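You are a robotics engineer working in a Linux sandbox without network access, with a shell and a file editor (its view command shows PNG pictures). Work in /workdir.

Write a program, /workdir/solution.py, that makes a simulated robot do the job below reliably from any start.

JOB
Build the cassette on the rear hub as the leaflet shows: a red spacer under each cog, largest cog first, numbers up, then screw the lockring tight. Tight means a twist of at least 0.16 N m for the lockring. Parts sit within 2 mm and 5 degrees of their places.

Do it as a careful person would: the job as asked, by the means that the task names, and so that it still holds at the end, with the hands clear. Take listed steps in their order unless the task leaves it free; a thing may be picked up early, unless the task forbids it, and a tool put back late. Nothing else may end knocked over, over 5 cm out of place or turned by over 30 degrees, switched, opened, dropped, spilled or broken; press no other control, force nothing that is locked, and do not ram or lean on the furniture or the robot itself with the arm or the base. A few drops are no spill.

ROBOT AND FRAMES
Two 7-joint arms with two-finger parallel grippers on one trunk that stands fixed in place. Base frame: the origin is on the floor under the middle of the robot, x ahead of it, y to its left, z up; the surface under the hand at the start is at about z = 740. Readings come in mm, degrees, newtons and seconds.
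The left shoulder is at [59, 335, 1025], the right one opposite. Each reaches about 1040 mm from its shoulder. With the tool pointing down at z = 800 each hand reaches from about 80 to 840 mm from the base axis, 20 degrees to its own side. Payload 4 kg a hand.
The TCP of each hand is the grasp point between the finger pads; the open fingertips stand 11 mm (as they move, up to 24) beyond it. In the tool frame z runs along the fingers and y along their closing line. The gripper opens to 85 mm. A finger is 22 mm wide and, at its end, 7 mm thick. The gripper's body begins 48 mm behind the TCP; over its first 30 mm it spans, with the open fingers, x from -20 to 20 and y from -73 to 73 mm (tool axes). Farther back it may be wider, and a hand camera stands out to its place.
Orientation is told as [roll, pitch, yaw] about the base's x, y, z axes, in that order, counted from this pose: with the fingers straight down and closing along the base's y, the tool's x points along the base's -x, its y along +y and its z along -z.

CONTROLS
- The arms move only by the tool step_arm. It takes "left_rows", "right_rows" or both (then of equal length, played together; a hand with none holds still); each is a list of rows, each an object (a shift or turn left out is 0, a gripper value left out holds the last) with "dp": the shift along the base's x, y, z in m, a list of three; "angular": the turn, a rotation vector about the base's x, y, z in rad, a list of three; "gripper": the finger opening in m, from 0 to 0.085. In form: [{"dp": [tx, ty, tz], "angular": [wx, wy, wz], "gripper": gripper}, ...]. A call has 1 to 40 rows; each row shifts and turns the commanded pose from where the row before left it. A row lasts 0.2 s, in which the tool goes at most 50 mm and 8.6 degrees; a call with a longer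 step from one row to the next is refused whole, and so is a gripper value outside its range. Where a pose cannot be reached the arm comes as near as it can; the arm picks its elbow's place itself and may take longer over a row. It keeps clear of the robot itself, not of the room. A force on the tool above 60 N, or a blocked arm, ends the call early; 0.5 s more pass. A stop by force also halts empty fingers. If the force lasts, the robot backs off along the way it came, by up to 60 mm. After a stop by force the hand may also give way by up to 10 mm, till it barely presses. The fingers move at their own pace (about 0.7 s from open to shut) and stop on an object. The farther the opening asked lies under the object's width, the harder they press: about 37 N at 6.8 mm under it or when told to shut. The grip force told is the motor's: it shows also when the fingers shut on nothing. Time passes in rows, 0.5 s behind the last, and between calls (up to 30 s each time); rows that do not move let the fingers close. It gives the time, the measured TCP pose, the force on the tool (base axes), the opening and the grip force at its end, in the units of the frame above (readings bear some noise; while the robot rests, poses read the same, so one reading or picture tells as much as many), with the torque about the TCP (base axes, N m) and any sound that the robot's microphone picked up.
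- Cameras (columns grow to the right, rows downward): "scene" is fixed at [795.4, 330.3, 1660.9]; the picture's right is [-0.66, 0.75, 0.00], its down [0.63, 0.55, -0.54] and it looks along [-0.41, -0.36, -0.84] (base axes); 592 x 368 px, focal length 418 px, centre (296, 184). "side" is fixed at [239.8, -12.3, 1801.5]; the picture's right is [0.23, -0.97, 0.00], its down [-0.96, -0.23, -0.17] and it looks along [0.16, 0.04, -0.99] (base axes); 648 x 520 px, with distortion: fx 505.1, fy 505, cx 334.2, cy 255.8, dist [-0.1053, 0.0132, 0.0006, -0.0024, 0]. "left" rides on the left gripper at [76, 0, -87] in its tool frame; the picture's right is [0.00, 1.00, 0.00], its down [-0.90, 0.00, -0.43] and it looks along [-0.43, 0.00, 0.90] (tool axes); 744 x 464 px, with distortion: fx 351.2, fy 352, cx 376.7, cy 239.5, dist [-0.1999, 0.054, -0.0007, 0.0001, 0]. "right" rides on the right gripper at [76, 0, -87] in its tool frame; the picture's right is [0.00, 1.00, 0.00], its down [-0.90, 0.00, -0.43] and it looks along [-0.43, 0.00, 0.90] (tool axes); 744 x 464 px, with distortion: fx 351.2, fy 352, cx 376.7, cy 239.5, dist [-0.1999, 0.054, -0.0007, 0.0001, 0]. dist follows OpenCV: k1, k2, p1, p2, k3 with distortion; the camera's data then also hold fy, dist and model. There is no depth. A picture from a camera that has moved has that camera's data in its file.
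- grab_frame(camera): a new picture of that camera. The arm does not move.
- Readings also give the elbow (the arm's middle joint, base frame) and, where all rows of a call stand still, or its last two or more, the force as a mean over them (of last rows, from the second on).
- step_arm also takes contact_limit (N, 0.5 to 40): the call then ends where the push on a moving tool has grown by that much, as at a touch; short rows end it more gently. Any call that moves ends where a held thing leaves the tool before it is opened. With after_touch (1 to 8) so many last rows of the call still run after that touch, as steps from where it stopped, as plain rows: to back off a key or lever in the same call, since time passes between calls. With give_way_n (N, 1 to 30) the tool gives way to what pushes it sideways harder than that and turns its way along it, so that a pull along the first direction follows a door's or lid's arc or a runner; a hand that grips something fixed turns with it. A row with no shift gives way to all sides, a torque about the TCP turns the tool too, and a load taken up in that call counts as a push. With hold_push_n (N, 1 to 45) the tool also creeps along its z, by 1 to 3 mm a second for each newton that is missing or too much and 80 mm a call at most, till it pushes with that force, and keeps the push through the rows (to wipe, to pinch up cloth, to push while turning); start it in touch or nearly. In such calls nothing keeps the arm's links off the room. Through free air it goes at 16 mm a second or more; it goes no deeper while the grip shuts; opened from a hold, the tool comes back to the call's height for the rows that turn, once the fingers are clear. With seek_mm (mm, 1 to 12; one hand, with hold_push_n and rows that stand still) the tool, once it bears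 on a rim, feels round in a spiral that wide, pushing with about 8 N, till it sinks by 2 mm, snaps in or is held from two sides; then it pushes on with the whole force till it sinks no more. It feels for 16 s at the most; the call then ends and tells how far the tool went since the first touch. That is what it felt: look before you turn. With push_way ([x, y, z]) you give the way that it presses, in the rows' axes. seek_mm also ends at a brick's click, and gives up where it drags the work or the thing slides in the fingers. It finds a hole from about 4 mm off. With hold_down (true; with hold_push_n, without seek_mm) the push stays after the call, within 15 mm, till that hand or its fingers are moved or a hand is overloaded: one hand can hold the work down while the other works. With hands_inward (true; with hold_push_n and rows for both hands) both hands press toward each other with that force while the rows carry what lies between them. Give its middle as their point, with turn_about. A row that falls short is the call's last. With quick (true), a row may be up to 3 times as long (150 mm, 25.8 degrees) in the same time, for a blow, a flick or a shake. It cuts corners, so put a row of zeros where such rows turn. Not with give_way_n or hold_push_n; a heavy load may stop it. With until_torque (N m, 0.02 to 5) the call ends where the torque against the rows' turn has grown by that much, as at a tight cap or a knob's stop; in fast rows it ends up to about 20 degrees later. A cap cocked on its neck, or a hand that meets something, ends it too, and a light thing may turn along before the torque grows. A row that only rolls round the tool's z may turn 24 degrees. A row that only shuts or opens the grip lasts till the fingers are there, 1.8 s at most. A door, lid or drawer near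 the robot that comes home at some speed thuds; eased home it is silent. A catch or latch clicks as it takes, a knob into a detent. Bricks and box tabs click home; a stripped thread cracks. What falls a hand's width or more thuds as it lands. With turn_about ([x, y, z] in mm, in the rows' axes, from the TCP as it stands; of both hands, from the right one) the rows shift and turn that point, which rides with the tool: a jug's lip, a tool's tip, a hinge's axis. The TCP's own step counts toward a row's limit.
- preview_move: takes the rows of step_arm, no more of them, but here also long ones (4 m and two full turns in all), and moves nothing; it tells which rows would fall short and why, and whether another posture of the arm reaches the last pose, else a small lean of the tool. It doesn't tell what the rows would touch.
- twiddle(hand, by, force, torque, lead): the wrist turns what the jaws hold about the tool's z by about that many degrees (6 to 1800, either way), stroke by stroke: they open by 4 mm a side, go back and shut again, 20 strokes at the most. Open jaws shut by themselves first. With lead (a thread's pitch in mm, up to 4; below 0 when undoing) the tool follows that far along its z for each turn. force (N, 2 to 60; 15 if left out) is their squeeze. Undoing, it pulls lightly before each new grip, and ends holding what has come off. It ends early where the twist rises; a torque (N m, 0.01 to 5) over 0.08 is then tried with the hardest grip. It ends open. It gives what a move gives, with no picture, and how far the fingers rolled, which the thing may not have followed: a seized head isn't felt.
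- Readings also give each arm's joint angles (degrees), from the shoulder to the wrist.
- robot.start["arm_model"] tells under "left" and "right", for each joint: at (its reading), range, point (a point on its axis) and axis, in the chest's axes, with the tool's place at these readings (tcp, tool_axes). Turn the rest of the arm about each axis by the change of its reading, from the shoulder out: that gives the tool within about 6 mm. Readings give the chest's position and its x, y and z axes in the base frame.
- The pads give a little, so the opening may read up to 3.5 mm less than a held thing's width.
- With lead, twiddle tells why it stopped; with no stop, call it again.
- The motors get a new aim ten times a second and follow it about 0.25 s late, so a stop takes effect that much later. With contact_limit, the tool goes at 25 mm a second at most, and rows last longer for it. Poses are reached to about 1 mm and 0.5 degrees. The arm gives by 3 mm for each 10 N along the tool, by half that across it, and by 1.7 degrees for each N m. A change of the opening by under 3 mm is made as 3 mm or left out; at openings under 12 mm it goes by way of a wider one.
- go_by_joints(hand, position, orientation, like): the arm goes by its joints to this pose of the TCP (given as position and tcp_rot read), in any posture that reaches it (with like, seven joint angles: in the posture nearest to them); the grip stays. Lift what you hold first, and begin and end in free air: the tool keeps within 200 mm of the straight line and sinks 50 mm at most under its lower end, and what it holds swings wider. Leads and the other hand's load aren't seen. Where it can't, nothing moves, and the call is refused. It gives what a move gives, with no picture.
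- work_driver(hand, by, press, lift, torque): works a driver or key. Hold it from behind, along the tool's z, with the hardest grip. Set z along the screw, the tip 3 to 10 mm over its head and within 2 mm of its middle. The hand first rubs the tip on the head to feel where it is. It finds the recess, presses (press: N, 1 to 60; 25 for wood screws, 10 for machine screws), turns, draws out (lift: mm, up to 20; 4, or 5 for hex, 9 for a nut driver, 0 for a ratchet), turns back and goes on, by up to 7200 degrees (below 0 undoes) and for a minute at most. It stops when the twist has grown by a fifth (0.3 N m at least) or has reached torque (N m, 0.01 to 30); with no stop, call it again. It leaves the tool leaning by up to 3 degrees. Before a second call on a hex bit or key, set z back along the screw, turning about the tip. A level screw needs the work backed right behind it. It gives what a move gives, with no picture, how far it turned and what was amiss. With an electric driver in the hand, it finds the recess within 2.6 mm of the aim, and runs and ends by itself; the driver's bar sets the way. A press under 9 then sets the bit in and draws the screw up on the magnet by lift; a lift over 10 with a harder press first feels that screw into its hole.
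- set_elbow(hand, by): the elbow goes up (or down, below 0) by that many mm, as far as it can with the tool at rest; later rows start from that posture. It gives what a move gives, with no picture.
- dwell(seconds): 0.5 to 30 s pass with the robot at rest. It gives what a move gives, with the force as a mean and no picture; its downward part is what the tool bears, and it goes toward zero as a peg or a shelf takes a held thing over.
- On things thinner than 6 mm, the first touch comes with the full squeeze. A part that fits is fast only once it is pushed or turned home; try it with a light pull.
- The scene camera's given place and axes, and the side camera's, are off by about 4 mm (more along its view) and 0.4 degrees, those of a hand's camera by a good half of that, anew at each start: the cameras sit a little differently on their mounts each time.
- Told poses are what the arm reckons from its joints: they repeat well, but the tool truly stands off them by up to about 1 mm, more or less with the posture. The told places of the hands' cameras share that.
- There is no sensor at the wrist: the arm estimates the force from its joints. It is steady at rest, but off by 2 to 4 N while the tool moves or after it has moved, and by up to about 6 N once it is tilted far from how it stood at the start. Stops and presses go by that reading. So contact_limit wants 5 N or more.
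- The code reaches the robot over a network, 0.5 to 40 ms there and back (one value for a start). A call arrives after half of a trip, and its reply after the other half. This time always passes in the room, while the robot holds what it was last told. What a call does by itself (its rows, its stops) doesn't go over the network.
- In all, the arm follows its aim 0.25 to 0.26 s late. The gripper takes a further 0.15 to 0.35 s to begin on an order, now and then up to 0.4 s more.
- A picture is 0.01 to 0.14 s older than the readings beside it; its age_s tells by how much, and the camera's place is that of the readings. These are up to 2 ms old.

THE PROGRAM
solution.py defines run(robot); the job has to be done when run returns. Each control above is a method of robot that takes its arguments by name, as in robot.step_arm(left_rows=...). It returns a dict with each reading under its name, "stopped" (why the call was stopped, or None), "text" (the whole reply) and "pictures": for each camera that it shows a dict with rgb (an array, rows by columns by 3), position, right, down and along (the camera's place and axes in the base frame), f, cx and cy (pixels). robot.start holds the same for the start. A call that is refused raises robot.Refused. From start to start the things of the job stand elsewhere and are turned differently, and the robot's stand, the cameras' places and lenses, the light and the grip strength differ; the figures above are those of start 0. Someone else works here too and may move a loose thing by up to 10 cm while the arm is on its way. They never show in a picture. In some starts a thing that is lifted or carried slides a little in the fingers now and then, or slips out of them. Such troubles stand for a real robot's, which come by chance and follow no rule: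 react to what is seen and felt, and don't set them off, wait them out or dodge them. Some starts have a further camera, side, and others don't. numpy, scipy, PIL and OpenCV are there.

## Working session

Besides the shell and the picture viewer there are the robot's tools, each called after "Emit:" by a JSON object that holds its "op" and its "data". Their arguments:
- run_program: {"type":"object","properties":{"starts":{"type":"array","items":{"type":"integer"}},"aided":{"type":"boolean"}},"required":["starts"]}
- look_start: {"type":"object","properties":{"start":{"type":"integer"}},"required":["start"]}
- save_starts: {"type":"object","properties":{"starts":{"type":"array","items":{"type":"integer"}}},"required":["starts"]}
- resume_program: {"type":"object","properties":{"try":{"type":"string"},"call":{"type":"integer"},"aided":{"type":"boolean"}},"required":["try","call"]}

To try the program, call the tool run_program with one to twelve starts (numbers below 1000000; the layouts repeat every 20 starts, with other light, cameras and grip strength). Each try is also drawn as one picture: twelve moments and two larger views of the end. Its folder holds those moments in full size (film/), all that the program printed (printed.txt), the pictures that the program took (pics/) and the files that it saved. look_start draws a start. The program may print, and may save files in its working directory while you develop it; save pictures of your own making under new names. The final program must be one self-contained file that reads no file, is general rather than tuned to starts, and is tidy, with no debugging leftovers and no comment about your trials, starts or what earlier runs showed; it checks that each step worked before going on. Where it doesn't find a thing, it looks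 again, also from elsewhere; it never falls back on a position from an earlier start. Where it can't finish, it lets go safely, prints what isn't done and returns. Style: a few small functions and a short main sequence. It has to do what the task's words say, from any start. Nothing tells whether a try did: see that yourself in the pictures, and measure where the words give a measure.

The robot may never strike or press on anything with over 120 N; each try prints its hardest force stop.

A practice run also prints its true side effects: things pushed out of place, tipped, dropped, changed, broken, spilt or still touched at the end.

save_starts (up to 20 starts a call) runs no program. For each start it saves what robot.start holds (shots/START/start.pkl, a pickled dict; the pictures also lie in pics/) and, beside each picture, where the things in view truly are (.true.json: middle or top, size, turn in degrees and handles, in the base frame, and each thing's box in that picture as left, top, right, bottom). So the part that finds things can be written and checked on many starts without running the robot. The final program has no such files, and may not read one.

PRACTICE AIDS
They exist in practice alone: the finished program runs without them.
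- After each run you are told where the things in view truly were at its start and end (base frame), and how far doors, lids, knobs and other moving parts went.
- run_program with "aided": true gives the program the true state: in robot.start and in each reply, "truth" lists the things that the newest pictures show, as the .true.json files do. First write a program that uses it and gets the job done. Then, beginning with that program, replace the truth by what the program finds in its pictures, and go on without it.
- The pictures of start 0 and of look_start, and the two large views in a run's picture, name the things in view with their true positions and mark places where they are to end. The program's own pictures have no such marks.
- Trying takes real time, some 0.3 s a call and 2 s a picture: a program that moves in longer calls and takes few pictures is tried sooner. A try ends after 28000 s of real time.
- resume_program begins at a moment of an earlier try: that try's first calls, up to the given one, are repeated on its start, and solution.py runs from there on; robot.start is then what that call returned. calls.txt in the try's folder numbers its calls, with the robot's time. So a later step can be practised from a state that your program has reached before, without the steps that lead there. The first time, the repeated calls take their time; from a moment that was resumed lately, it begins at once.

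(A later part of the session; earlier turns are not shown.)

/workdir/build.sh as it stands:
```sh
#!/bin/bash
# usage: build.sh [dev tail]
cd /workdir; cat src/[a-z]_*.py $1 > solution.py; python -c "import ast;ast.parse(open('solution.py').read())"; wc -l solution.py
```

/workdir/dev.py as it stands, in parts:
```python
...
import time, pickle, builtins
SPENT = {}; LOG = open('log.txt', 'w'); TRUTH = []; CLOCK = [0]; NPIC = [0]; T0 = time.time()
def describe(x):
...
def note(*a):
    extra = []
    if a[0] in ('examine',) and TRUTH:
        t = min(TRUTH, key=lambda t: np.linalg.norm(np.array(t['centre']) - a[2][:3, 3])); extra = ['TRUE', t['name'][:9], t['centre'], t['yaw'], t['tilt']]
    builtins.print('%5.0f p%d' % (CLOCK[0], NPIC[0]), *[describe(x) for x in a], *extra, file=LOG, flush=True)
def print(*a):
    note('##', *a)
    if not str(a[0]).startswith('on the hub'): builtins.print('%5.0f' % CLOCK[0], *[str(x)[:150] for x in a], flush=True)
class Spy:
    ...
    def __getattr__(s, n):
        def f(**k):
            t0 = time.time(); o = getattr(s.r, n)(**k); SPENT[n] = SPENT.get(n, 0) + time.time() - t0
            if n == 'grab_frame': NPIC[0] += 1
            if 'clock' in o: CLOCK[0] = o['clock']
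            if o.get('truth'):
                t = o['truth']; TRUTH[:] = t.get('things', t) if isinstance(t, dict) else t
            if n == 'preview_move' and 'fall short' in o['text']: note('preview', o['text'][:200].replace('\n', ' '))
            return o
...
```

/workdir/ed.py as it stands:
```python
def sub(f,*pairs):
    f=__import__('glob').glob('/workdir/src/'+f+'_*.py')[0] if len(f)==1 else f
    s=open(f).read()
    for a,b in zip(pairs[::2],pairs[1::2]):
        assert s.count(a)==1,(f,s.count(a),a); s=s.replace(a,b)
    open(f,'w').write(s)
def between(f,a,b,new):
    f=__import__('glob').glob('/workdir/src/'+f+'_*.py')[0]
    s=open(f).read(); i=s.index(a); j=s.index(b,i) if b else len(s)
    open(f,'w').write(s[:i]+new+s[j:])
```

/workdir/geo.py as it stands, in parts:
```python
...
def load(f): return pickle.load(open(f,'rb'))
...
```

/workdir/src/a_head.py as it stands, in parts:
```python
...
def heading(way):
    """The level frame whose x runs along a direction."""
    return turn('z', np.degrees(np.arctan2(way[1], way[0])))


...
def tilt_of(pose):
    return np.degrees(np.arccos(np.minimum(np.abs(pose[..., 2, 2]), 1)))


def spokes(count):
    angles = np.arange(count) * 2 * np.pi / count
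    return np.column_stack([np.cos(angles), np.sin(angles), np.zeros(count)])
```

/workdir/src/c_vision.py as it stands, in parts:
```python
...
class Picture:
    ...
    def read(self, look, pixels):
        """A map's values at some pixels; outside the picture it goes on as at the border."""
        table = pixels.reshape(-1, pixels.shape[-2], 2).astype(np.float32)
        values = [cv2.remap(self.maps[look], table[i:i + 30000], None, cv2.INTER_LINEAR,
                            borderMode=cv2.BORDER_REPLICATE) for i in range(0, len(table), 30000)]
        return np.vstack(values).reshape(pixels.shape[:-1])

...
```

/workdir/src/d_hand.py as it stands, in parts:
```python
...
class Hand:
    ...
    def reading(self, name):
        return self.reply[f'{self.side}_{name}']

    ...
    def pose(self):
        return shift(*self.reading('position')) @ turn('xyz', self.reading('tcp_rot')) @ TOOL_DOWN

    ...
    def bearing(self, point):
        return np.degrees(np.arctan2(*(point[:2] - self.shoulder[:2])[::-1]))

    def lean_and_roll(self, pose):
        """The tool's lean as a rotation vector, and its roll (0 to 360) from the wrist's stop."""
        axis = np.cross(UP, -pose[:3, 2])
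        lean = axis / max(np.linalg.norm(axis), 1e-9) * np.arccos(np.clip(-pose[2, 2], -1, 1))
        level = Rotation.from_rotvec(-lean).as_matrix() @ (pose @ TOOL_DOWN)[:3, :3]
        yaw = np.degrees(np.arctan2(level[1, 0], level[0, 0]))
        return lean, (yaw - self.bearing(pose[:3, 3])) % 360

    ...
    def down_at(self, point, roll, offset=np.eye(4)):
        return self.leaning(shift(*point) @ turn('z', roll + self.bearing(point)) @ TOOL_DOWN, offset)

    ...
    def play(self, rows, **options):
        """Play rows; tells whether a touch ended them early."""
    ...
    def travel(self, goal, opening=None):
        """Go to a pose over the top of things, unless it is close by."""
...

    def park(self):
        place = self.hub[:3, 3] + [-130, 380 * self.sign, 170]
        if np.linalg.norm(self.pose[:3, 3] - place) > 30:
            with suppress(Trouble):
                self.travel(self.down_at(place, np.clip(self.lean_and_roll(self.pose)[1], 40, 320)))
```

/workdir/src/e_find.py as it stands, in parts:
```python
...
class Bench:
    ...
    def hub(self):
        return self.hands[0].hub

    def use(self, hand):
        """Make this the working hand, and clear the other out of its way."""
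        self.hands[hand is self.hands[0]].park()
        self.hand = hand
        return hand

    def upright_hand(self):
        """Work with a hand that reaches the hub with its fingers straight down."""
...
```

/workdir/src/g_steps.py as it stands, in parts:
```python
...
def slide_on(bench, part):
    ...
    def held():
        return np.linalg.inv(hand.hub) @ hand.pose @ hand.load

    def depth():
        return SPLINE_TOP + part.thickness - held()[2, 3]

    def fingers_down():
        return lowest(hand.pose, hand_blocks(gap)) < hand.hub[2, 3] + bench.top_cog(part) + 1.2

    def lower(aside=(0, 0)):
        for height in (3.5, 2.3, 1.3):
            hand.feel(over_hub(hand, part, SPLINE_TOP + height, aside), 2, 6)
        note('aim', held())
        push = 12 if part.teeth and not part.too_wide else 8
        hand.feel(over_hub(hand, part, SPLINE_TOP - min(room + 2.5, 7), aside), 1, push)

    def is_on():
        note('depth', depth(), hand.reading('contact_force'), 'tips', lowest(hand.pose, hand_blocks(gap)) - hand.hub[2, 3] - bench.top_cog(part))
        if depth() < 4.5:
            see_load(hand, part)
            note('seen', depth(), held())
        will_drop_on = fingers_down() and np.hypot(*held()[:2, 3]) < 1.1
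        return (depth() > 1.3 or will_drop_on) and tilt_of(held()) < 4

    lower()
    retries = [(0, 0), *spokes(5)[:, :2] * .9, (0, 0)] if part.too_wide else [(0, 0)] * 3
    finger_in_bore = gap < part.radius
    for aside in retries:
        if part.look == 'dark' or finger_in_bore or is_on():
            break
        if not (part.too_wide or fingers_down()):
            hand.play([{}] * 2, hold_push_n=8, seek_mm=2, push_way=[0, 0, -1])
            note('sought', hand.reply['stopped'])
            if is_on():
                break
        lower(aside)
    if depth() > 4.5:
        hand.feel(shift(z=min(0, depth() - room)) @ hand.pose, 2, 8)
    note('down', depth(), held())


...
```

View /workdir/v/a.png

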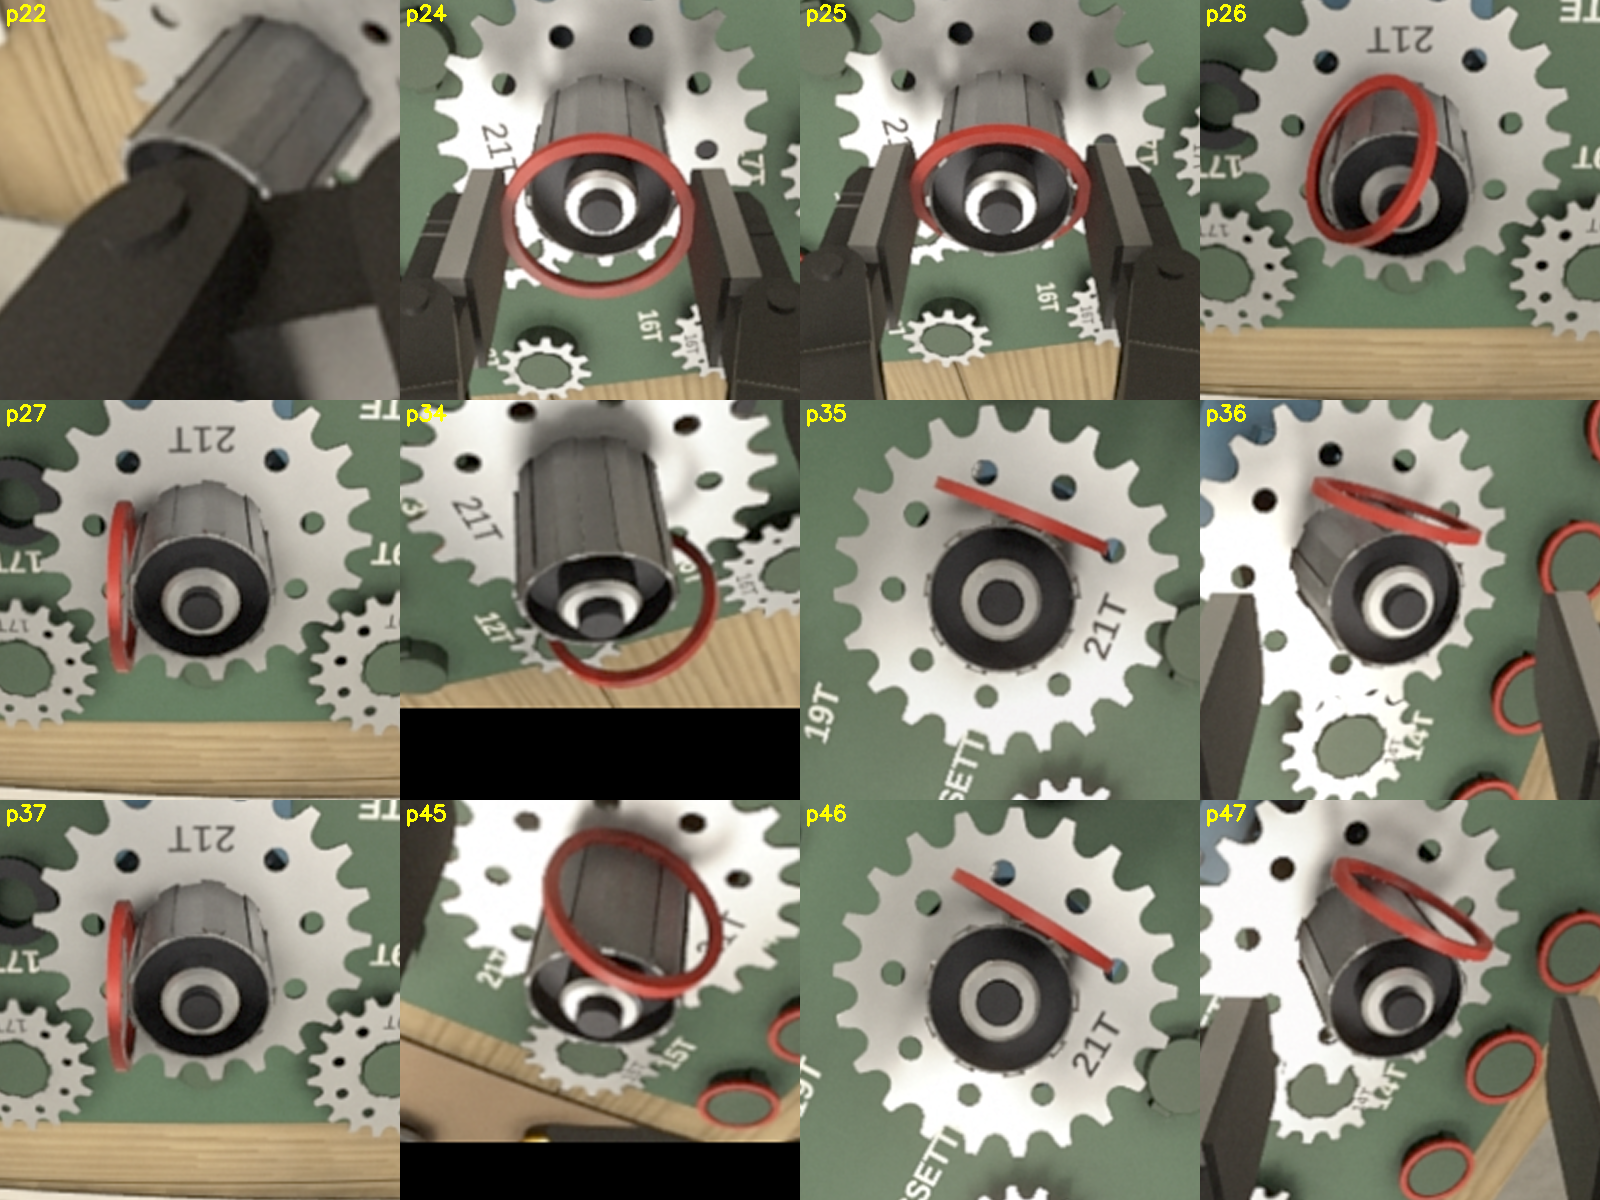

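```bash
cd /workdir && for r in runs/04[1-9]_*; do grep -H -B3 -A3 " sought" $r/log.txt | grep -v -E " (number|cap) " | cut -c6-150 | head -24; done | cut -c1-150 | head -120
```

```text
041_start113/log.txt-  256 p33 load [0.6, -0.3, -0.3]/[-0.2, 4.5, -0.1] 0.73
041_start113/log.txt-  256 p33 seen 0.86 [1.1, -0.0, -5.1]/[-0.1, 4.4, -0.5]
041_start113/log.txt:  264 p33 sought stopped in row 2 (right hand): it sank and bears again, or is held from two sides; the commanded pose is no
041_start113/log.txt-  264 p33 depth 23.64 [-0.8, -0.9, -0.3]
041_start113/log.txt-  266 p33 down 23.74 [-0.2, -0.5, -27.9]/[0.2, 3.7, -1.0]

041_start113/log.txt-  398 p50 load [0.4, -0.1, -0.3]/[-0.3, -0.8, 0.0] 0.82
041_start113/log.txt-  398 p50 seen 0.7 [1.0, 0.7, -4.9]/[-0.3, -1.0, -0.2]
041_start113/log.txt:  403 p50 sought stopped in row 2 (right hand): it sank and bears again, or is held from two sides; the commanded pose is no
041_start113/log.txt-  403 p50 depth 16.77 [-1.0, -0.5, 1.2]
041_start113/log.txt-  404 p50 down 16.97 [0.6, -0.7, -21.2]/[0.9, -1.8, -0.0]
042_start121/log.txt-  302 p41 load [1.0, -0.4, -0.1]/[2.8, 13.4, 0.2] 0.73
042_start121/log.txt-  302 p41 seen 3.95 [1.0, -0.2, -8.2]/[2.7, 13.8, 0.3]
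042_start121/log.txt:  316 p41 sought stopped in row 2 (right hand): it sank and bears again, or is held from two sides; the commanded pose is no
042_start121/log.txt-  316 p41 depth 4.64 [2.3, -0.9, -0.6]
042_start121/log.txt-  319 p41 aim [1.4, -0.1, -2.1]/[0.3, 0.0, -0.2]
042_start121/log.txt-  321 p41 depth 7.53 [2.1, 0.1, -0.3]

042_start121/log.txt-  540 p68 load [-0.3, -0.2, 0.2]/[1.1, -1.9, -0.1] 0.84
042_start121/log.txt-  540 p68 seen 0.77 [-0.2, -0.9, -5.0]/[1.1, -2.6, 0.0]
042_start121/log.txt:  544 p68 sought stopped in row 2 (left hand): it sank and bears again, or is held from two sides; the commanded pose is now
042_start121/log.txt-  544 p68 depth 7.58 [-1.1, -1.9, 2.9]
042_start121/log.txt-  545 p68 down 7.78 [-0.2, 0.5, -12.0]/[0.7, -3.1, -0.3]

042_start121/log.txt-  651 p83 depth -0.97 [-0.8, -1.7, 3.5]
042_start121/log.txt-  651 p84 load [0.3, 0.6, -1.7]/[1.3, 0.2, -0.1] 0.96
042_start121/log.txt-  651 p84 seen 0.7 [0.4, 0.0, -4.1]/[1.2, 0.1, 0.0]
042_start121/log.txt:  669 p84 sought None
042_start121/log.txt-  669 p84 depth 0.59 [1.1, -2.7, 7.3]
042_start121/log.txt-  669 p85 load [-0.2, -0.4, 1.0]/[-3.7, -0.5, -0.0] 0.92
042_start121/log.txt-  669 p85 seen -0.37 [-0.3, -0.3, -3.0]/[-2.7, -0.9, -1.1]

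042_start121/log.txt-  673 p85 depth -0.85 [-0.2, -1.7, 1.6]
042_start121/log.txt-  673 p86 load [-0.4, -0.2, 0.1]/[-1.6, -0.6, 0.1] 0.93
042_start121/log.txt-  673 p86 seen -0.91 [0.1, 0.3, -2.5]/[-1.5, -0.7, 0.2]
042_start122/log.txt-  676 p78 depth -0.33 [-0.1, -0.4, 2.6]
042_start122/log.txt-  676 p79 load [0.7, 0.5, 0.2]/[-0.0, 2.5, -0.0] 0.76
042_start122/log.txt-  676 p79 seen -0.57 [1.1, 0.5, -2.8]/[-0.0, 2.8, 0.0]
042_start122/log.txt:  693 p79 sought None
042_start122/log.txt-  693 p79 depth -0.7 [1.7, 0.9, 8.9]
042_start122/log.txt-  693 p80 load [-0.4, -0.2, 0.4]/[-0.4, 0.9, -0.1] 0.79
042_start122/log.txt-  693 p80 seen -1.06 [0.0, 0.5, -2.3]/[-0.2, 2.9, -0.7]

042_start122/log.txt-  697 p80 depth -1.87 [-0.2, 1.6, 0.4]
042_start122/log.txt-  697 p81 load [0.3, -0.3, -0.8]/[0.5, 0.5, 0.0] 0.79
042_start122/log.txt-  697 p81 seen -1.11 [1.2, -0.5, -2.3]/[0.5, 0.5, 0.0]
042_start122/log.txt:  714 p81 sought None
042_start122/log.txt-  714 p81 depth -0.44 [1.8, -0.7, 9.6]
042_start122/log.txt-  714 p82 load [0.2, 0.3, 0.3]/[-0.2, -0.3, -0.0] 0.75
042_start122/log.txt-  714 p82 seen -0.7 [0.8, -0.6, -2.7]/[0.3, -0.3, -1.2]

042_start122/log.txt-  720 p82 depth -1.07 [0.0, 0.1, 1.8]
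042_start122/log.txt-  720 p83 load [0.2, 0.2, -0.7]/[-0.2, -0.4, 0.1] 0.81
042_start122/log.txt-  720 p83 seen -0.32 [-0.3, 1.9, -3.1]/[-0.1, -0.2, -0.2]
042_start122/log.txt:  737 p83 sought None
042_start122/log.txt-  737 p83 depth -0.05 [1.4, -1.8, 10.0]
042_start122/log.txt-  737 p84 load [0.4, 0.0, 0.2]/[0.1, -0.1, 0.2] 0.81
042_start122/log.txt-  737 p84 seen -0.23 [-0.6, 1.8, -3.1]/[-0.0, -0.8, -0.6]

042_start131/log.txt-  322 p39 load [0.4, -0.4, 0.4]/[-1.1, 4.5, -0.4] 0.75
042_start131/log.txt-  322 p39 seen 0.32 [0.8, 0.2, -4.5]/[-0.8, 4.0, -0.5]
042_start131/log.txt:  327 p39 sought stopped in row 2 (right hand): it sank and bears again, or is held from two sides; the commanded pose is no
042_start131/log.txt-  327 p39 depth 19.21 [1.1, 1.3, 1.8]
042_start131/log.txt-  329 p39 down 19.21 [-0.7, -0.5, -23.4]/[-0.4, 3.4, 1.6]

042_start131/log.txt-  572 p68 depth -1.31 [-0.2, -0.1, 2.2]
042_start131/log.txt-  572 p69 load [0.0, 0.2, 0.0]/[1.0, 0.0, -2.1] 1.0
042_start131/log.txt-  572 p69 seen -1.33 [0.2, 0.0, -2.1]/[0.7, -0.2, -2.2]
042_start131/log.txt:  590 p69 sought None
042_start131/log.txt-  590 p69 depth -0.5 [2.8, -0.9, 9.7]
042_start131/log.txt-  590 p70 load [0.3, 0.0, -0.2]/[1.5, 3.5, 2.4] 1.0
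042_start131/log.txt-  590 p70 seen -0.34 [-0.3, 0.5, -3.0]/[2.6, 2.8, -0.5]

042_start131/log.txt-  594 p70 depth -0.8 [-0.4, 0.0, 0.6]
042_start131/log.txt-  594 p71 load [0.1, -0.1, 0.0]/[0.4, 3.3, 4.3] 0.99
042_start131/log.txt-  594 p71 seen -0.83 [0.9, 0.1, -2.6]/[0.3, 2.9, 4.2]
042_start131/log.txt:  611 p71 sought None
042_start131/log.txt-  611 p71 depth 0.09 [2.3, 0.6, 10.2]
042_start131/log.txt-  611 p72 load [0.3, -0.3, -0.2]/[2.1, 2.7, 4.5] 0.85
042_start131/log.txt-  611 p72 seen 0.28 [-0.0, 0.2, -3.7]/[3.2, 5.3, 7.5]

042_start131/log.txt-  616 p72 depth 0.18 [-1.2, 1.6, 2.1]
042_start131/log.txt-  616 p73 load [-0.2, 0.4, 2.0]/[8.3, -1.8, -0.1] 0.98
049_start202/log.txt-  187 p24 depth 3.1 [0.9, 0.9, 5.2] tips 20.85
049_start202/log.txt-  187 p25 load [-0.1, -0.5, -0.8]/[12.2, -2.7, -0.0] 0.68
049_start202/log.txt-  187 p25 seen 3.91 [-0.2, -0.3, -7.3]/[12.5, -3.0, 0.1]
049_start202/log.txt:  204 p25 sought None
049_start202/log.txt-  204 p25 depth 10.91 [0.5, 1.2, 7.8] tips 13.77
049_start202/log.txt-  210 p25 aim [-4.5, -7.0, -9.6]/[2.0, -1.7, 0.2]
049_start202/log.txt-  212 p25 depth 6.37 [6.6, -1.4, 4.6] tips 16.23
049_start204/log.txt-  254 p31 load [0.4, 0.2, -0.9]/[-0.0, 1.6, 0.0] 0.83
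049_start204/log.txt-  254 p31 seen 0.69 [-0.1, 0.0, -4.9]/[0.1, 1.4, 0.0]
049_start204/log.txt:  272 p31 sought None
049_start204/log.txt-  272 p31 depth 23.89 [-3.0, 2.1, 9.6] tips -0.69
049_start204/log.txt-  274 p31 down 23.89 [-0.4, -0.3, -28.1]/[-0.3, 1.1, -0.2]

049_start204/log.txt-  345 p40 load [0.3, -0.1, 0.4]/[0.2, 3.6, 0.0] 0.8
049_start204/log.txt-  345 p40 seen -0.75 [1.0, 0.0, -3.4]/[-0.0, 3.6, -0.4]
049_start204/log.txt:  351 p40 sought stopped in row 2 (right hand): it sank and bears again, or is held from two sides; the commanded pose is no
049_start204/log.txt-  351 p40 depth 19.04 [0.2, -0.6, 0.4] tips -0.11
049_start204/log.txt-  352 p40 down 19.04 [-0.9, -0.4, -23.2]/[-0.5, 3.3, -0.5]

049_start204/log.txt-  562 p65 load [-0.0, 0.2, 1.2]/[-2.6, -0.8, -0.0] 0.79
049_start204/log.txt-  562 p65 seen 0.02 [-0.2, 0.9, -4.2]/[-2.4, -1.1, -0.3]
049_start204/log.txt:  566 p65 sought stopped in row 2 (right hand): it sank and bears again, or is held from two sides; the commanded pose is no
049_start204/log.txt-  566 p65 depth 4.92 [1.4, 0.6, -1.0] tips -1.2
049_start204/log.txt-  567 p65 down 4.92 [-0.5, -0.4, -9.1]/[-1.8, -1.3, -0.0]
049_start207/log.txt-  504 p63 load [-0.3, 0.1, 0.3]/[-0.4, -4.3, -0.1] 0.79
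049_start207/log.txt-  504 p63 seen 1.85 [-0.4, -0.1, -6.0]/[-0.4, -4.6, -0.0]
049_start207/log.txt:  506 p63 sought stopped in row 2 (left hand): it sank and bears again, or is held from two sides; the commanded pose is now
049_start207/log.txt-  506 p63 depth 7.96 [0.8, -0.6, 1.2] tips -0.28
049_start207/log.txt-  510 p63 aim [-0.0, -0.8, -3.0]/[-0.2, -0.2, -0.0]
049_start207/log.txt-  512 p63 depth 7.03 [1.5, -1.2, -0.1] tips -1.14
049_start216/log.txt-  122 p18 depth 1.55 [-1.6, -1.6, -1.8] tips 26.72
049_start216/log.txt-  122 p19 load [0.4, -0.2, -0.8]/[-0.4, 5.0, 0.3] 0.77
049_start216/log.txt-  122 p19 seen 2.38 [-0.5, -0.2, -5.8]/[-0.7, 5.2, 0.4]
049_start216/log.txt:  144 p19 sought None
049_start216/log.txt-  144 p19 depth 34.07 [-6.0, 0.1, 5.3] tips -4.75
049_start216/log.txt-  150 p19 aim [-0.7, 0.7, -1.7]/[-0.0, 0.1, 0.0]
049_start216/log.txt-  152 p19 depth 7.28 [-1.8, -2.2, -1.5] tips 21.02
```

```bash
cd /workdir && python - <<'EOF'
import pickle,glob
s=pickle.load(open(sorted(glob.glob('shots/*/start.pkl'))[0],'rb'))
for side in ('left','right'):
    m=s['arm_model'][side]
    for k,v in m.items(): print(side,k,v)
EOF
grep -h " depth " runs/04[89]_*/log.txt | awk '{printf "%s ", $4} END {print ""}' | tr ' ' '\n' | sort -n | awk '{b=int($1); h[b]++} END {for (k in h) print k, h[k]}' | sort -n
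```

```text
left at [-11.82, 9.58, -36.44, 83.36, 5.63, 88.95, 155.56]
left range [[-175.0, 175.0], [-126.0, 126.0], [-175.0, 175.0], [2.0, 145.0], [-175.0, 175.0], [-117.0, 117.0], [-175.0, 175.0]]
left point [[60.0, 330.0, -128.4], [58.9, 335.3, 0.0], [91.9, 348.7, 207.4], [123.5, 350.1, 415.5], [310.8, 258.4, 412.2], [407.2, 214.5, 410.2], [407.0, 214.3, 242.7]]
left axis [[0.0, 0.0, -1.0], [-0.2048, 0.9788, 0.0], [0.1628, 0.0341, 0.9861], [0.4085, 0.9074, -0.0988], [0.9109, -0.4122, -0.019], [0.4122, 0.9111, -0.0008], [-0.001, -0.0004, -1.0]]
left slides [False, False, False, False, False, False, False]
left tcp [406.8, 214.2, 100.7]
left tool_axes [[-1.0, -0.0018, 0.001], [-0.0018, 1.0, -0.0004], [-0.001, -0.0004, -1.0]]
right at [-21.68, 17.67, -58.95, 83.28, 15.1, 87.43, 143.32]
right range [[-175.0, 175.0], [-126.0, 126.0], [-175.0, 175.0], [2.0, 145.0], [-175.0, 175.0], [-117.0, 117.0], [-175.0, 175.0]]
right point [[60.0, -330.0, -128.4], [58.0, -335.0, 0.0], [115.0, -364.5, 200.5], [170.7, -383.1, 402.6], [334.0, -253.7, 395.0], [418.8, -190.2, 390.4], [418.8, -190.1, 222.9]]
right axis [[0.0, 0.0, 1.0], [0.3694, 0.9293, 0.0], [-0.2821, 0.1121, -0.9528], [-0.568, 0.7808, 0.26], [-0.8009, -0.5972, 0.044], [-0.5978, 0.8016, -0.0002], [-0.0008, -0.0003, 1.0]]
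right slides [False, False, False, False, False, False, False]
right tcp [418.9, -190.0, 80.9]
right tool_axes [[-1.0, -0.0006, -0.0008], [-0.0006, 1.0, 0.0003], [0.0008, 0.0003, -1.0]]
0 7
1 12
2 10
3 5
4 8
5 18
6 56
7 59
8 3
10 2
19 1
23 1
26 1
34 1
```

```bash
cd /workdir && python - <<'EOF'
s=open('dev.py').read()
s=s.replace("""            if o.get('truth'):""","""            if 'left_joint angles' in o and n != 'grab_frame':
                builtins.print('%5.0f %s' % (CLOCK[0], n[:5]), *['%s %s J %s E %s' % (h[0], np.round(o[h + '_position']).astype(int).tolist(), np.round(o[h + '_joint angles']).astype(int).tolist(), np.round(o[h + '_elbow']).astype(int).tolist()) for h in ('left', 'right')], (o['stopped'] or '')[:90], file=JOINTS, flush=True)
            if o.get('truth'):""").replace("SPENT = {};","SPENT = {}; JOINTS = open('joints.txt', 'w');")
open('dev.py','w').write(s)
EOF
./build.sh dev.py
```

```text
1109 solution.py
```

Emit:
{"op": "run_program", "data": {"starts": [206,208]}}

```text
start 206: the program ran to its end; ended at 208 s after 138 calls; force stops 0; side effects: none; picture: runs/050_start206/film.png
truly, at the start (base frame, mm): cassette spacer middle [274.0, 257.0, 755.0], turned -90.0 degrees; twenty-one-tooth cog middle [470.0, 236.0, 761.0], turned -90.0 degrees; cassette spacer middle [274.0, 188.0, 755.0], turned -90.0 degrees; nineteen-tooth cog middle [535.0, 140.0, 761.0], turned -90.0 degrees; cassette spacer middle [274.0, 119.0, 755.0], turned -90.0 degrees; seventeen-tooth cog middle [535.0, -38.0, 761.0], turned -90.0 degrees; cassette spacer middle [274.0, 50.0, 755.0], turned -90.0 degrees; sixteen-tooth cog middle [468.0, -140.0, 761.0], turned -90.0 degrees; cassette spacer middle [274.0, -19.0, 755.0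], turned -90.0 degrees; fifteen-tooth cog middle [358.0, 248.0, 761.0], turned -90.0 degrees; cassette spacer middle [274.0, -88.0, 755.0], turned -90.0 degrees; fourteen-tooth cog middle [362.0, 153.0, 761.0], turned -90.0 degrees; cassette spacer middle [274.0, -157.0, 755.0], turned -90.0 degrees; thirteen-tooth cog middle [362.0, -53.0, 761.0], turned -90.0 degrees; cassette spacer middle [342.0, 50.0, 755.0], turned -90.0 degrees; twelve-tooth cog middle [358.0, -148.0, 761.0], turned -90.0 degrees
truly, at the end (base frame, mm): cassette spacer middle [274.0, 257.0, 755.0], turned -90.0 degrees; twenty-one-tooth cog middle [425.0, 50.0, 856.0], turned -89.0 degrees; cassette spacer middle [274.0, 188.0, 755.0], turned -90.0 degrees; nineteen-tooth cog middle [535.0, 140.0, 761.0], turned -90.0 degrees; cassette spacer middle [274.0, 119.0, 755.0], turned -90.0 degrees; seventeen-tooth cog middle [535.0, -38.0, 761.0], turned -90.0 degrees; cassette spacer middle [274.0, 50.0, 755.0], turned -90.0 degrees; sixteen-tooth cog middle [468.0, -140.0, 761.0], turned -90.0 degrees; cassette spacer middle [274.0, -19.0, 755.0], turned -90.0 degrees; fifteen-tooth cog middle [358.0, 248.0, 761.0], turned -90.0 degrees; cassette spacer middle [274.0, -88.0, 755.0], turned -90.0 degrees; fourteen-tooth cog middle [362.0, 153.0, 761.0], turned -90.0 degrees; cassette spacer middle [425.0, 50.0, 858.0], turned -93.0 degrees; thirteen-tooth cog middle [362.0, -53.0, 761.0], turned -90.0 degrees; cassette spacer middle [425.0, 50.0, 853.0], turned -89.0 degrees; twelve-tooth cog middle [358.0, -148.0, 761.0], turned -90.0 degrees
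  203 Not done, as the right hand fell short of its goal: spacer 2, 19T cog, spacer 3, 17T cog, spacer 4, 16T cog, spacer 5, 15T cog, spacer 6, 14T cog, spacer 7, 13T cog, spacer 8, 12T cog, lockring, tightening.
sim 208 s, real 148 s, 25 pictures {'step_arm': 98, 'grab_frame': 25, 'preview_move': 4}

start 208: the program ran to its end; ended at 251 s after 149 calls; force stops 0; side effects: none; picture: runs/050_start208/film.png
truly, at the start (base frame, mm): cassette spacer middle [324.0, 257.0, 755.0], turned -90.0 degrees; twenty-one-tooth cog middle [520.0, 236.0, 761.0], turned -90.0 degrees; cassette spacer middle [324.0, 188.0, 755.0], turned -90.0 degrees; nineteen-tooth cog middle [585.0, 140.0, 761.0], turned -90.0 degrees; cassette spacer middle [324.0, 119.0, 755.0], turned -90.0 degrees; seventeen-tooth cog middle [585.0, -38.0, 761.0], turned -90.0 degrees; cassette spacer middle [324.0, 50.0, 755.0], turned -90.0 degrees; sixteen-tooth cog middle [518.0, -140.0, 761.0], turned -90.0 degrees; cassette spacer middle [324.0, -19.0, 755.0], turned -90.0 degrees; fifteen-tooth cog middle [408.0, 248.0, 761.0], turned -90.0 degrees; cassette spacer middle [324.0, -88.0, 755.0], turned -90.0 degrees; fourteen-tooth cog middle [412.0, 153.0, 761.0], turned -90.0 degrees; cassette spacer middle [324.0, -157.0, 755.0], turned -90.0 degrees; thirteen-tooth cog middle [412.0, -53.0, 761.0], turned -90.0 degrees; cassette spacer middle [392.0, 50.0, 755.0], turned -90.0 degrees; twelve-tooth cog middle [408.0, -148.0, 761.0], turned -90.0 degrees
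truly, at the end (base frame, mm): cassette spacer middle [324.0, 257.0, 755.0], turned -90.0 degrees; twenty-one-tooth cog middle [475.0, 50.0, 856.0], turned -90.0 degrees; cassette spacer middle [324.0, 188.0, 755.0], turned -90.0 degrees; nineteen-tooth cog middle [585.0, 140.0, 761.0], turned -90.0 degrees; cassette spacer middle [324.0, 119.0, 755.0], turned -90.0 degrees; seventeen-tooth cog middle [585.0, -38.0, 761.0], turned -90.0 degrees; cassette spacer middle [324.0, 50.0, 755.0], turned -90.0 degrees; sixteen-tooth cog middle [518.0, -140.0, 761.0], turned -90.0 degrees; cassette spacer middle [324.0, -19.0, 755.0], turned -90.0 degrees; fifteen-tooth cog middle [408.0, 248.0, 761.0], turned -90.0 degrees; cassette spacer middle [324.0, -88.0, 755.0], turned -90.0 degrees; fourteen-tooth cog middle [412.0, 153.0, 761.0], turned -90.0 degrees; cassette spacer middle [475.0, 50.0, 862.0], turned -91.0 degrees; thirteen-tooth cog middle [412.0, -53.0, 761.0], turned -90.0 degrees; cassette spacer middle [475.0, 50.0, 853.0], turned -95.0 degrees; twelve-tooth cog middle [408.0, -148.0, 761.0], turned -90.0 degrees
  246 Not done, as the right hand fell short of its goal: spacer 2, 19T cog, spacer 3, 17T cog, spacer 4, 16T cog, spacer 5, 15T cog, spacer 6, 14T cog, spacer 7, 13T cog, spacer 8, 12T cog, lockring, tightening.
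sim 251 s, real 180 s, 26 pictures {'step_arm': 125, 'grab_frame': 27, 'preview_move': 4}
```

```bash
cd /workdir && cat runs/050_start206/joints.txt | sed -e 's/ l \[.* r \[/ r [/' | awk '!s[$3 $4 $5 $6]++' | cut -c1-170 | grep -v previ | awk '$1<35 || $1>160'; echo; cat runs/050_start208/joints.txt | sed -e 's/ l \[.* r \[/ r [/' | awk '!s[$3 $4 $5 $6]++' | cut -c1-190 | awk '$1>100'; tail -12 runs/050_start208/log.txt | cut -c1-150
```

```text
    3 step_ r [451, -88, 1106] J [17, 22, -23, 70, 8, 90, 141] E [209, -290, 1416] 
    4 step_ r [422, 52, 1004] J [33, 34, -25, 71, 14, 78, 130] E [259, -209, 1375] 
    6 step_ r [484, 55, 944] J [31, 43, -24, 66, 16, 75, 134] E [307, -190, 1336] 
    7 step_ r [426, 50, 934] J [32, 37, -25, 78, 16, 68, 128] E [277, -202, 1362] 
   11 step_ r [425, 50, 934] J [52, 35, 11, 80, -6, 66, 6] E [211, -144, 1370] 
   13 step_ r [445, 74, 1024] J [52, 36, 11, 61, -6, 84, 4] E [217, -142, 1367] 
   17 step_ r [424, 53, 935] J [70, 39, 44, 80, -28, 71, -118] E [157, -78, 1348] 
   20 step_ r [424, 53, 934] J [70, 39, 44, 80, -28, 71, -118] E [157, -78, 1348] 
   21 step_ r [425, 51, 928] J [70, 40, 43, 81, -28, 70, -117] E [158, -77, 1346] 
   24 step_ r [425, 51, 918] J [70, 40, 43, 82, -28, 69, -118] E [159, -72, 1342] stopped in row 14 (right hand): the force on the tool changed by as much as was asked; t
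   25 step_ r [425, 51, 940] J [70, 39, 44, 79, -27, 72, -118] E [157, -79, 1348] 
   28 step_ r [295, -330, 1064] J [71, -21, 49, 113, 16, 81, -164] E [18, -473, 1419] 
  167 step_ r [335, -205, 940] J [141, -47, 78, 122, 47, 76, 58] E [302, -510, 1319] 
  168 step_ r [300, -176, 941] J [143, -50, 76, 122, 41, 75, 56] E [321, -515, 1299] 
  169 step_ r [285, -164, 822] J [154, -56, 96, 133, 60, 57, 44] E [377, -472, 1263] 
  171 step_ r [301, -175, 940] J [143, -49, 77, 122, 41, 74, 57] E [317, -512, 1304] 
  172 step_ r [355, -223, 940] J [134, -69, 79, 107, 38, 87, 77] E [339, -604, 1181] 
  174 step_ r [296, -174, 810] J [141, -77, 93, 124, 53, 66, 66] E [384, -580, 1123] 
  176 step_ r [280, -160, 774] J [144, -80, 98, 128, 60, 60, 60] E [401, -563, 1107] 
  178 step_ r [280, -160, 768] J [144, -80, 99, 128, 62, 60, 60] E [400, -566, 1101] stopped in row 7 (right hand): the force on the tool changed by as much as was asked;
  180 step_ r [280, -160, 769] J [144, -80, 99, 128, 61, 60, 60] E [400, -566, 1102] 
  181 step_ r [280, -160, 776] J [143, -80, 98, 128, 60, 60, 60] E [399, -566, 1107] 
  184 step_ r [351, -219, 939] J [134, -68, 79, 108, 37, 86, 76] E [339, -601, 1185] 
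  187 step_ r [434, 43, 940] J [175, -69, 92, 75, 41, 84, 70] E [451, -351, 1181] 
  188 step_ r [431, 47, 933] J [175, -69, 92, 76, 42, 82, 69] E [451, -352, 1179] 
  190 step_ r [431, 47, 909] J [175, -71, 93, 78, 43, 80, 70] E [456, -352, 1165] 
  191 step_ r [430, 45, 906] J [175, -71, 93, 78, 44, 80, 69] E [455, -352, 1168] 
  191 step_ r [429, 46, 904] J [175, -71, 94, 79, 44, 80, 69] E [456, -351, 1167] 
  194 step_ r [430, 46, 895] J [175, -72, 94, 80, 45, 78, 69] E [457, -352, 1163] 
  197 step_ r [430, 46, 881] J [175, -73, 95, 80, 46, 77, 69] E [459, -353, 1156] stopped in row 11 (right hand): the force on the tool changed by as much as was asked; t
  199 step_ r [429, 46, 881] J [175, -73, 95, 80, 46, 77, 69] E [459, -353, 1156] 
  200 step_ r [429, 46, 891] J [175, -72, 94, 80, 45, 78, 69] E [458, -352, 1161] 
  201 step_ r [449, 28, 940] J [174, -69, 92, 74, 42, 85, 72] E [449, -359, 1182] 
  202 step_ r [447, 32, 940] J [176, -68, 90, 75, 46, 86, 74] E [448, -349, 1187] 
  203 step_ r [448, 31, 940] J [175, -68, 90, 76, 47, 85, 74] E [447, -350, 1190] 
  208 step_ r [294, -329, 1065] J [105, -43, 50, 113, 32, 96, 45] E [139, -602, 1336] 

  208 step_ r [400, -158, 939] J [154, -57, 81, 109, 56, 87, 94] E [379, -472, 1260] 
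  209 step_ r [322, -156, 939] J [155, -52, 76, 120, 51, 83, 83] E [361, -460, 1289] 
  210 step_ r [323, -158, 823] J [162, -61, 93, 130, 68, 71, 73] E [409, -432, 1236] 
  212 step_ r [322, -154, 939] J [156, -51, 77, 120, 51, 83, 84] E [360, -455, 1292] 
  216 step_ r [336, -223, 939] J [119, -51, 77, 125, 38, 61, 41] E [226, -606, 1296] 
  217 step_ r [328, -179, 813] J [138, -54, 105, 136, 62, 37, 24] E [320, -545, 1276] 
  220 step_ r [326, -163, 774] J [146, -56, 115, 137, 74, 30, 13] E [356, -511, 1264] 
  221 step_ r [326, -164, 772] J [147, -56, 116, 137, 76, 29, 12] E [357, -505, 1266] 
  222 step_ r [326, -163, 772] J [147, -56, 116, 137, 76, 29, 12] E [357, -505, 1266] 
  224 step_ r [326, -163, 780] J [146, -55, 114, 137, 73, 30, 14] E [352, -510, 1269] 
  226 step_ r [335, -220, 939] J [120, -51, 77, 125, 38, 61, 40] E [230, -603, 1297] 
  229 step_ r [476, 42, 939] J [173, -55, 104, 86, 44, 64, 31] E [400, -357, 1272] 
  230 step_ r [476, 44, 934] J [173, -55, 104, 86, 44, 64, 31] E [402, -356, 1269] 
  232 step_ r [476, 44, 908] J [174, -57, 105, 88, 46, 61, 30] E [409, -355, 1259] 
  233 step_ r [477, 43, 907] J [174, -57, 106, 88, 46, 61, 30] E [410, -354, 1258] 
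  234 step_ r [477, 44, 906] J [174, -57, 106, 88, 46, 61, 30] E [409, -353, 1259] 
  234 step_ r [477, 44, 904] J [174, -57, 106, 88, 47, 61, 30] E [409, -352, 1259] 
  237 step_ r [477, 44, 897] J [174, -58, 106, 88, 47, 60, 29] E [412, -351, 1255] 
  239 step_ r [477, 44, 882] J [175, -58, 108, 89, 47, 58, 29] E [415, -349, 1251] stopped in row 11 (right hand): the force on the tool changed by as much as was asked; the
  241 step_ r [477, 43, 882] J [175, -58, 108, 89, 47, 58, 29] E [414, -350, 1251] 
  242 step_ r [476, 43, 892] J [174, -58, 107, 89, 47, 59, 30] E [412, -351, 1256] 
  243 step_ r [479, 27, 938] J [172, -54, 103, 86, 43, 65, 32] E [397, -367, 1274] 
  245 step_ r [478, 32, 938] J [175, -61, 94, 83, 55, 77, 46] E [425, -348, 1234] 
  246 step_ r [479, 32, 938] J [175, -61, 94, 83, 56, 77, 47] E [425, -348, 1235] 
  246 step_ r [480, 32, 938] J [175, -61, 94, 83, 56, 77, 47] E [425, -348, 1234] 
  251 step_ r [346, -332, 1065] J [109, -41, 61, 107, 35, 94, 31] E [157, -582, 1347] 
  210 p25 preview right hand would fall short: row 8 (row 8: joint 1 at its end (1 is at the shoulder); short by 53.0 mm and 0.0 degrees; another post
  210 p25 preview right hand would fall short: row 7, 8, 9 (row 7: joint 1 at its end (1 is at the shoulder); short by 22.0 mm and 0.0 degrees; anothe
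  210 p25 preview right hand would fall short: row 2, 3, 4, 5, 6, 7 (row 2: joint 1 at its end (1 is at the shoulder); short by 36.0 mm and 11.0 degre
  210 p25 preview right hand would fall short: row 7 (row 7: joint 1 at its end (1 is at the shoulder); short by 85.0 mm and 0.0 degrees; another post
  210 p25 plan spacer 2 across right [325.3, -163.3, 771.1]/[-0.0, 20.0, -79.5] cost 7.95 room 2.94
  222 p25 picked [325.6, -163.3, 771.6]/[0.1, 19.6, -79.3] 40.8 [1.0, 1.0, -1.5]
  232 p26 load [0.4, 0.1, -0.9]/[0.6, 0.3, -0.1] 1.0
  232 p26 cap [476.3, 47.6, 889.7]/[0.0, 0.0, -0.0] 1.0
  234 p26 aim [-0.3, 0.8, -2.0]/[0.0, -0.3, 0.1]
  237 p26 depth 6.06 [1.7, 4.8, 0.8] tips 16.55
  239 p26 down 20.97 [-0.1, 0.8, -24.3]/[-0.2, 0.1, -0.3]
  246 p26 ## Not done, as the right hand fell short of its goal: spacer 2, 19T cog, spacer 3, 17T cog, spacer 4, 16T cog, spacer 5, 15T cog, spacer 6,
```

```bash
cd /workdir && cat > e.py <<'EOF'
from ed import *
between('d', "    def park(self):", None, '''    def is_twisted(self, limit):
        """Whether rolling the hand has dragged the elbow round, toward the shoulder's stops."""
        _, raised, swung, *_ = self.reading('joint angles')
        return abs(swung) > limit or raised < -limit / 4

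    def park(self):
        """Go aside and bring the elbow back up over the arm."""
        x, y, z = self.hub[:3, 3]
        place = np.array([max(x - 130, 430), y + 380 * self.sign, z + 160])
        roll = np.clip(self.lean_and_roll(self.pose)[1], 40, 320)
        with suppress(Trouble):
            if np.linalg.norm(self.pose[:3, 3] - place) > 30:
                self.travel(self.down_at(place, roll))
        with suppress(self.robot.Refused):
            if self.is_twisted(30) and self.pose[2, 3] > z + 120:
                like = [-self.sign * self.bearing(place), 20, 0, 80, 0, 80, self.sign * (180 - roll)]
                self.reply = self.robot.go_by_joints(
                    hand=self.side, position=self.reading('position'),
                    orientation=self.reading('tcp_rot'), like=[float(angle) for angle in like])


''')
sub('e', """        self.hands[hand is self.hands[0]].park()
        self.hand = hand
""", """        self.hands[hand is self.hands[0]].park()
        if hand.is_twisted(60):
            hand.park()
        self.hand = hand
""")
sub('g', """    retries = [(0, 0), *spokes(5)[:, :2] * .9, (0, 0)] if part.too_wide else [(0, 0)] * 3
    finger_in_bore = gap < part.radius
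    for aside in retries:
        if part.look == 'dark' or finger_in_bore or is_on():
            break
        if not (part.too_wide or fingers_down()):
            hand.play([{}] * 2, hold_push_n=8, seek_mm=2, push_way=[0, 0, -1])
            note('sought', hand.reply['stopped'])
            if is_on():
                break
        lower(aside)
""", """    finger_in_bore = gap < part.radius
    for aside in [(0, 0), *spokes(5)[[0, 2, 4, 1, 3], :2] * .8]:
        if part.look == 'dark' or finger_in_bore or is_on():
            break
        if part.teeth and not part.too_wide and tilt_of(held()) < 7 and not fingers_down():
            hand.play([{}] * 2, hold_push_n=8, seek_mm=2, push_way=[0, 0, -1])
            note('sought', hand.reply['stopped'])
            if is_on():
                break
        if tilt_of(held()) > 4:
            aside = -.6 * heading(held()[:, 2])[:2, 0]      # toward the side that caught
        lower(aside)
""", """        return (depth() > 1.3 or will_drop_on) and tilt_of(held()) < 4
""", """        return depth() > 7.5 or ((depth() > 1.3 or will_drop_on) and tilt_of(held()) < 4)
""")
EOF
python e.py && ./build.sh dev.py; python - <<'EOF'
import pickle,glob
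s=pickle.load(open(sorted(glob.glob('/workdir/shots/*/start.pkl'))[0],'rb'))
print(type(s['left_position']), type(s['left_tcp_rot']), type(s['left_joint angles']))
EOF
```

```text
1126 solution.py
<class 'list'> <class 'list'> <class 'list'>
```

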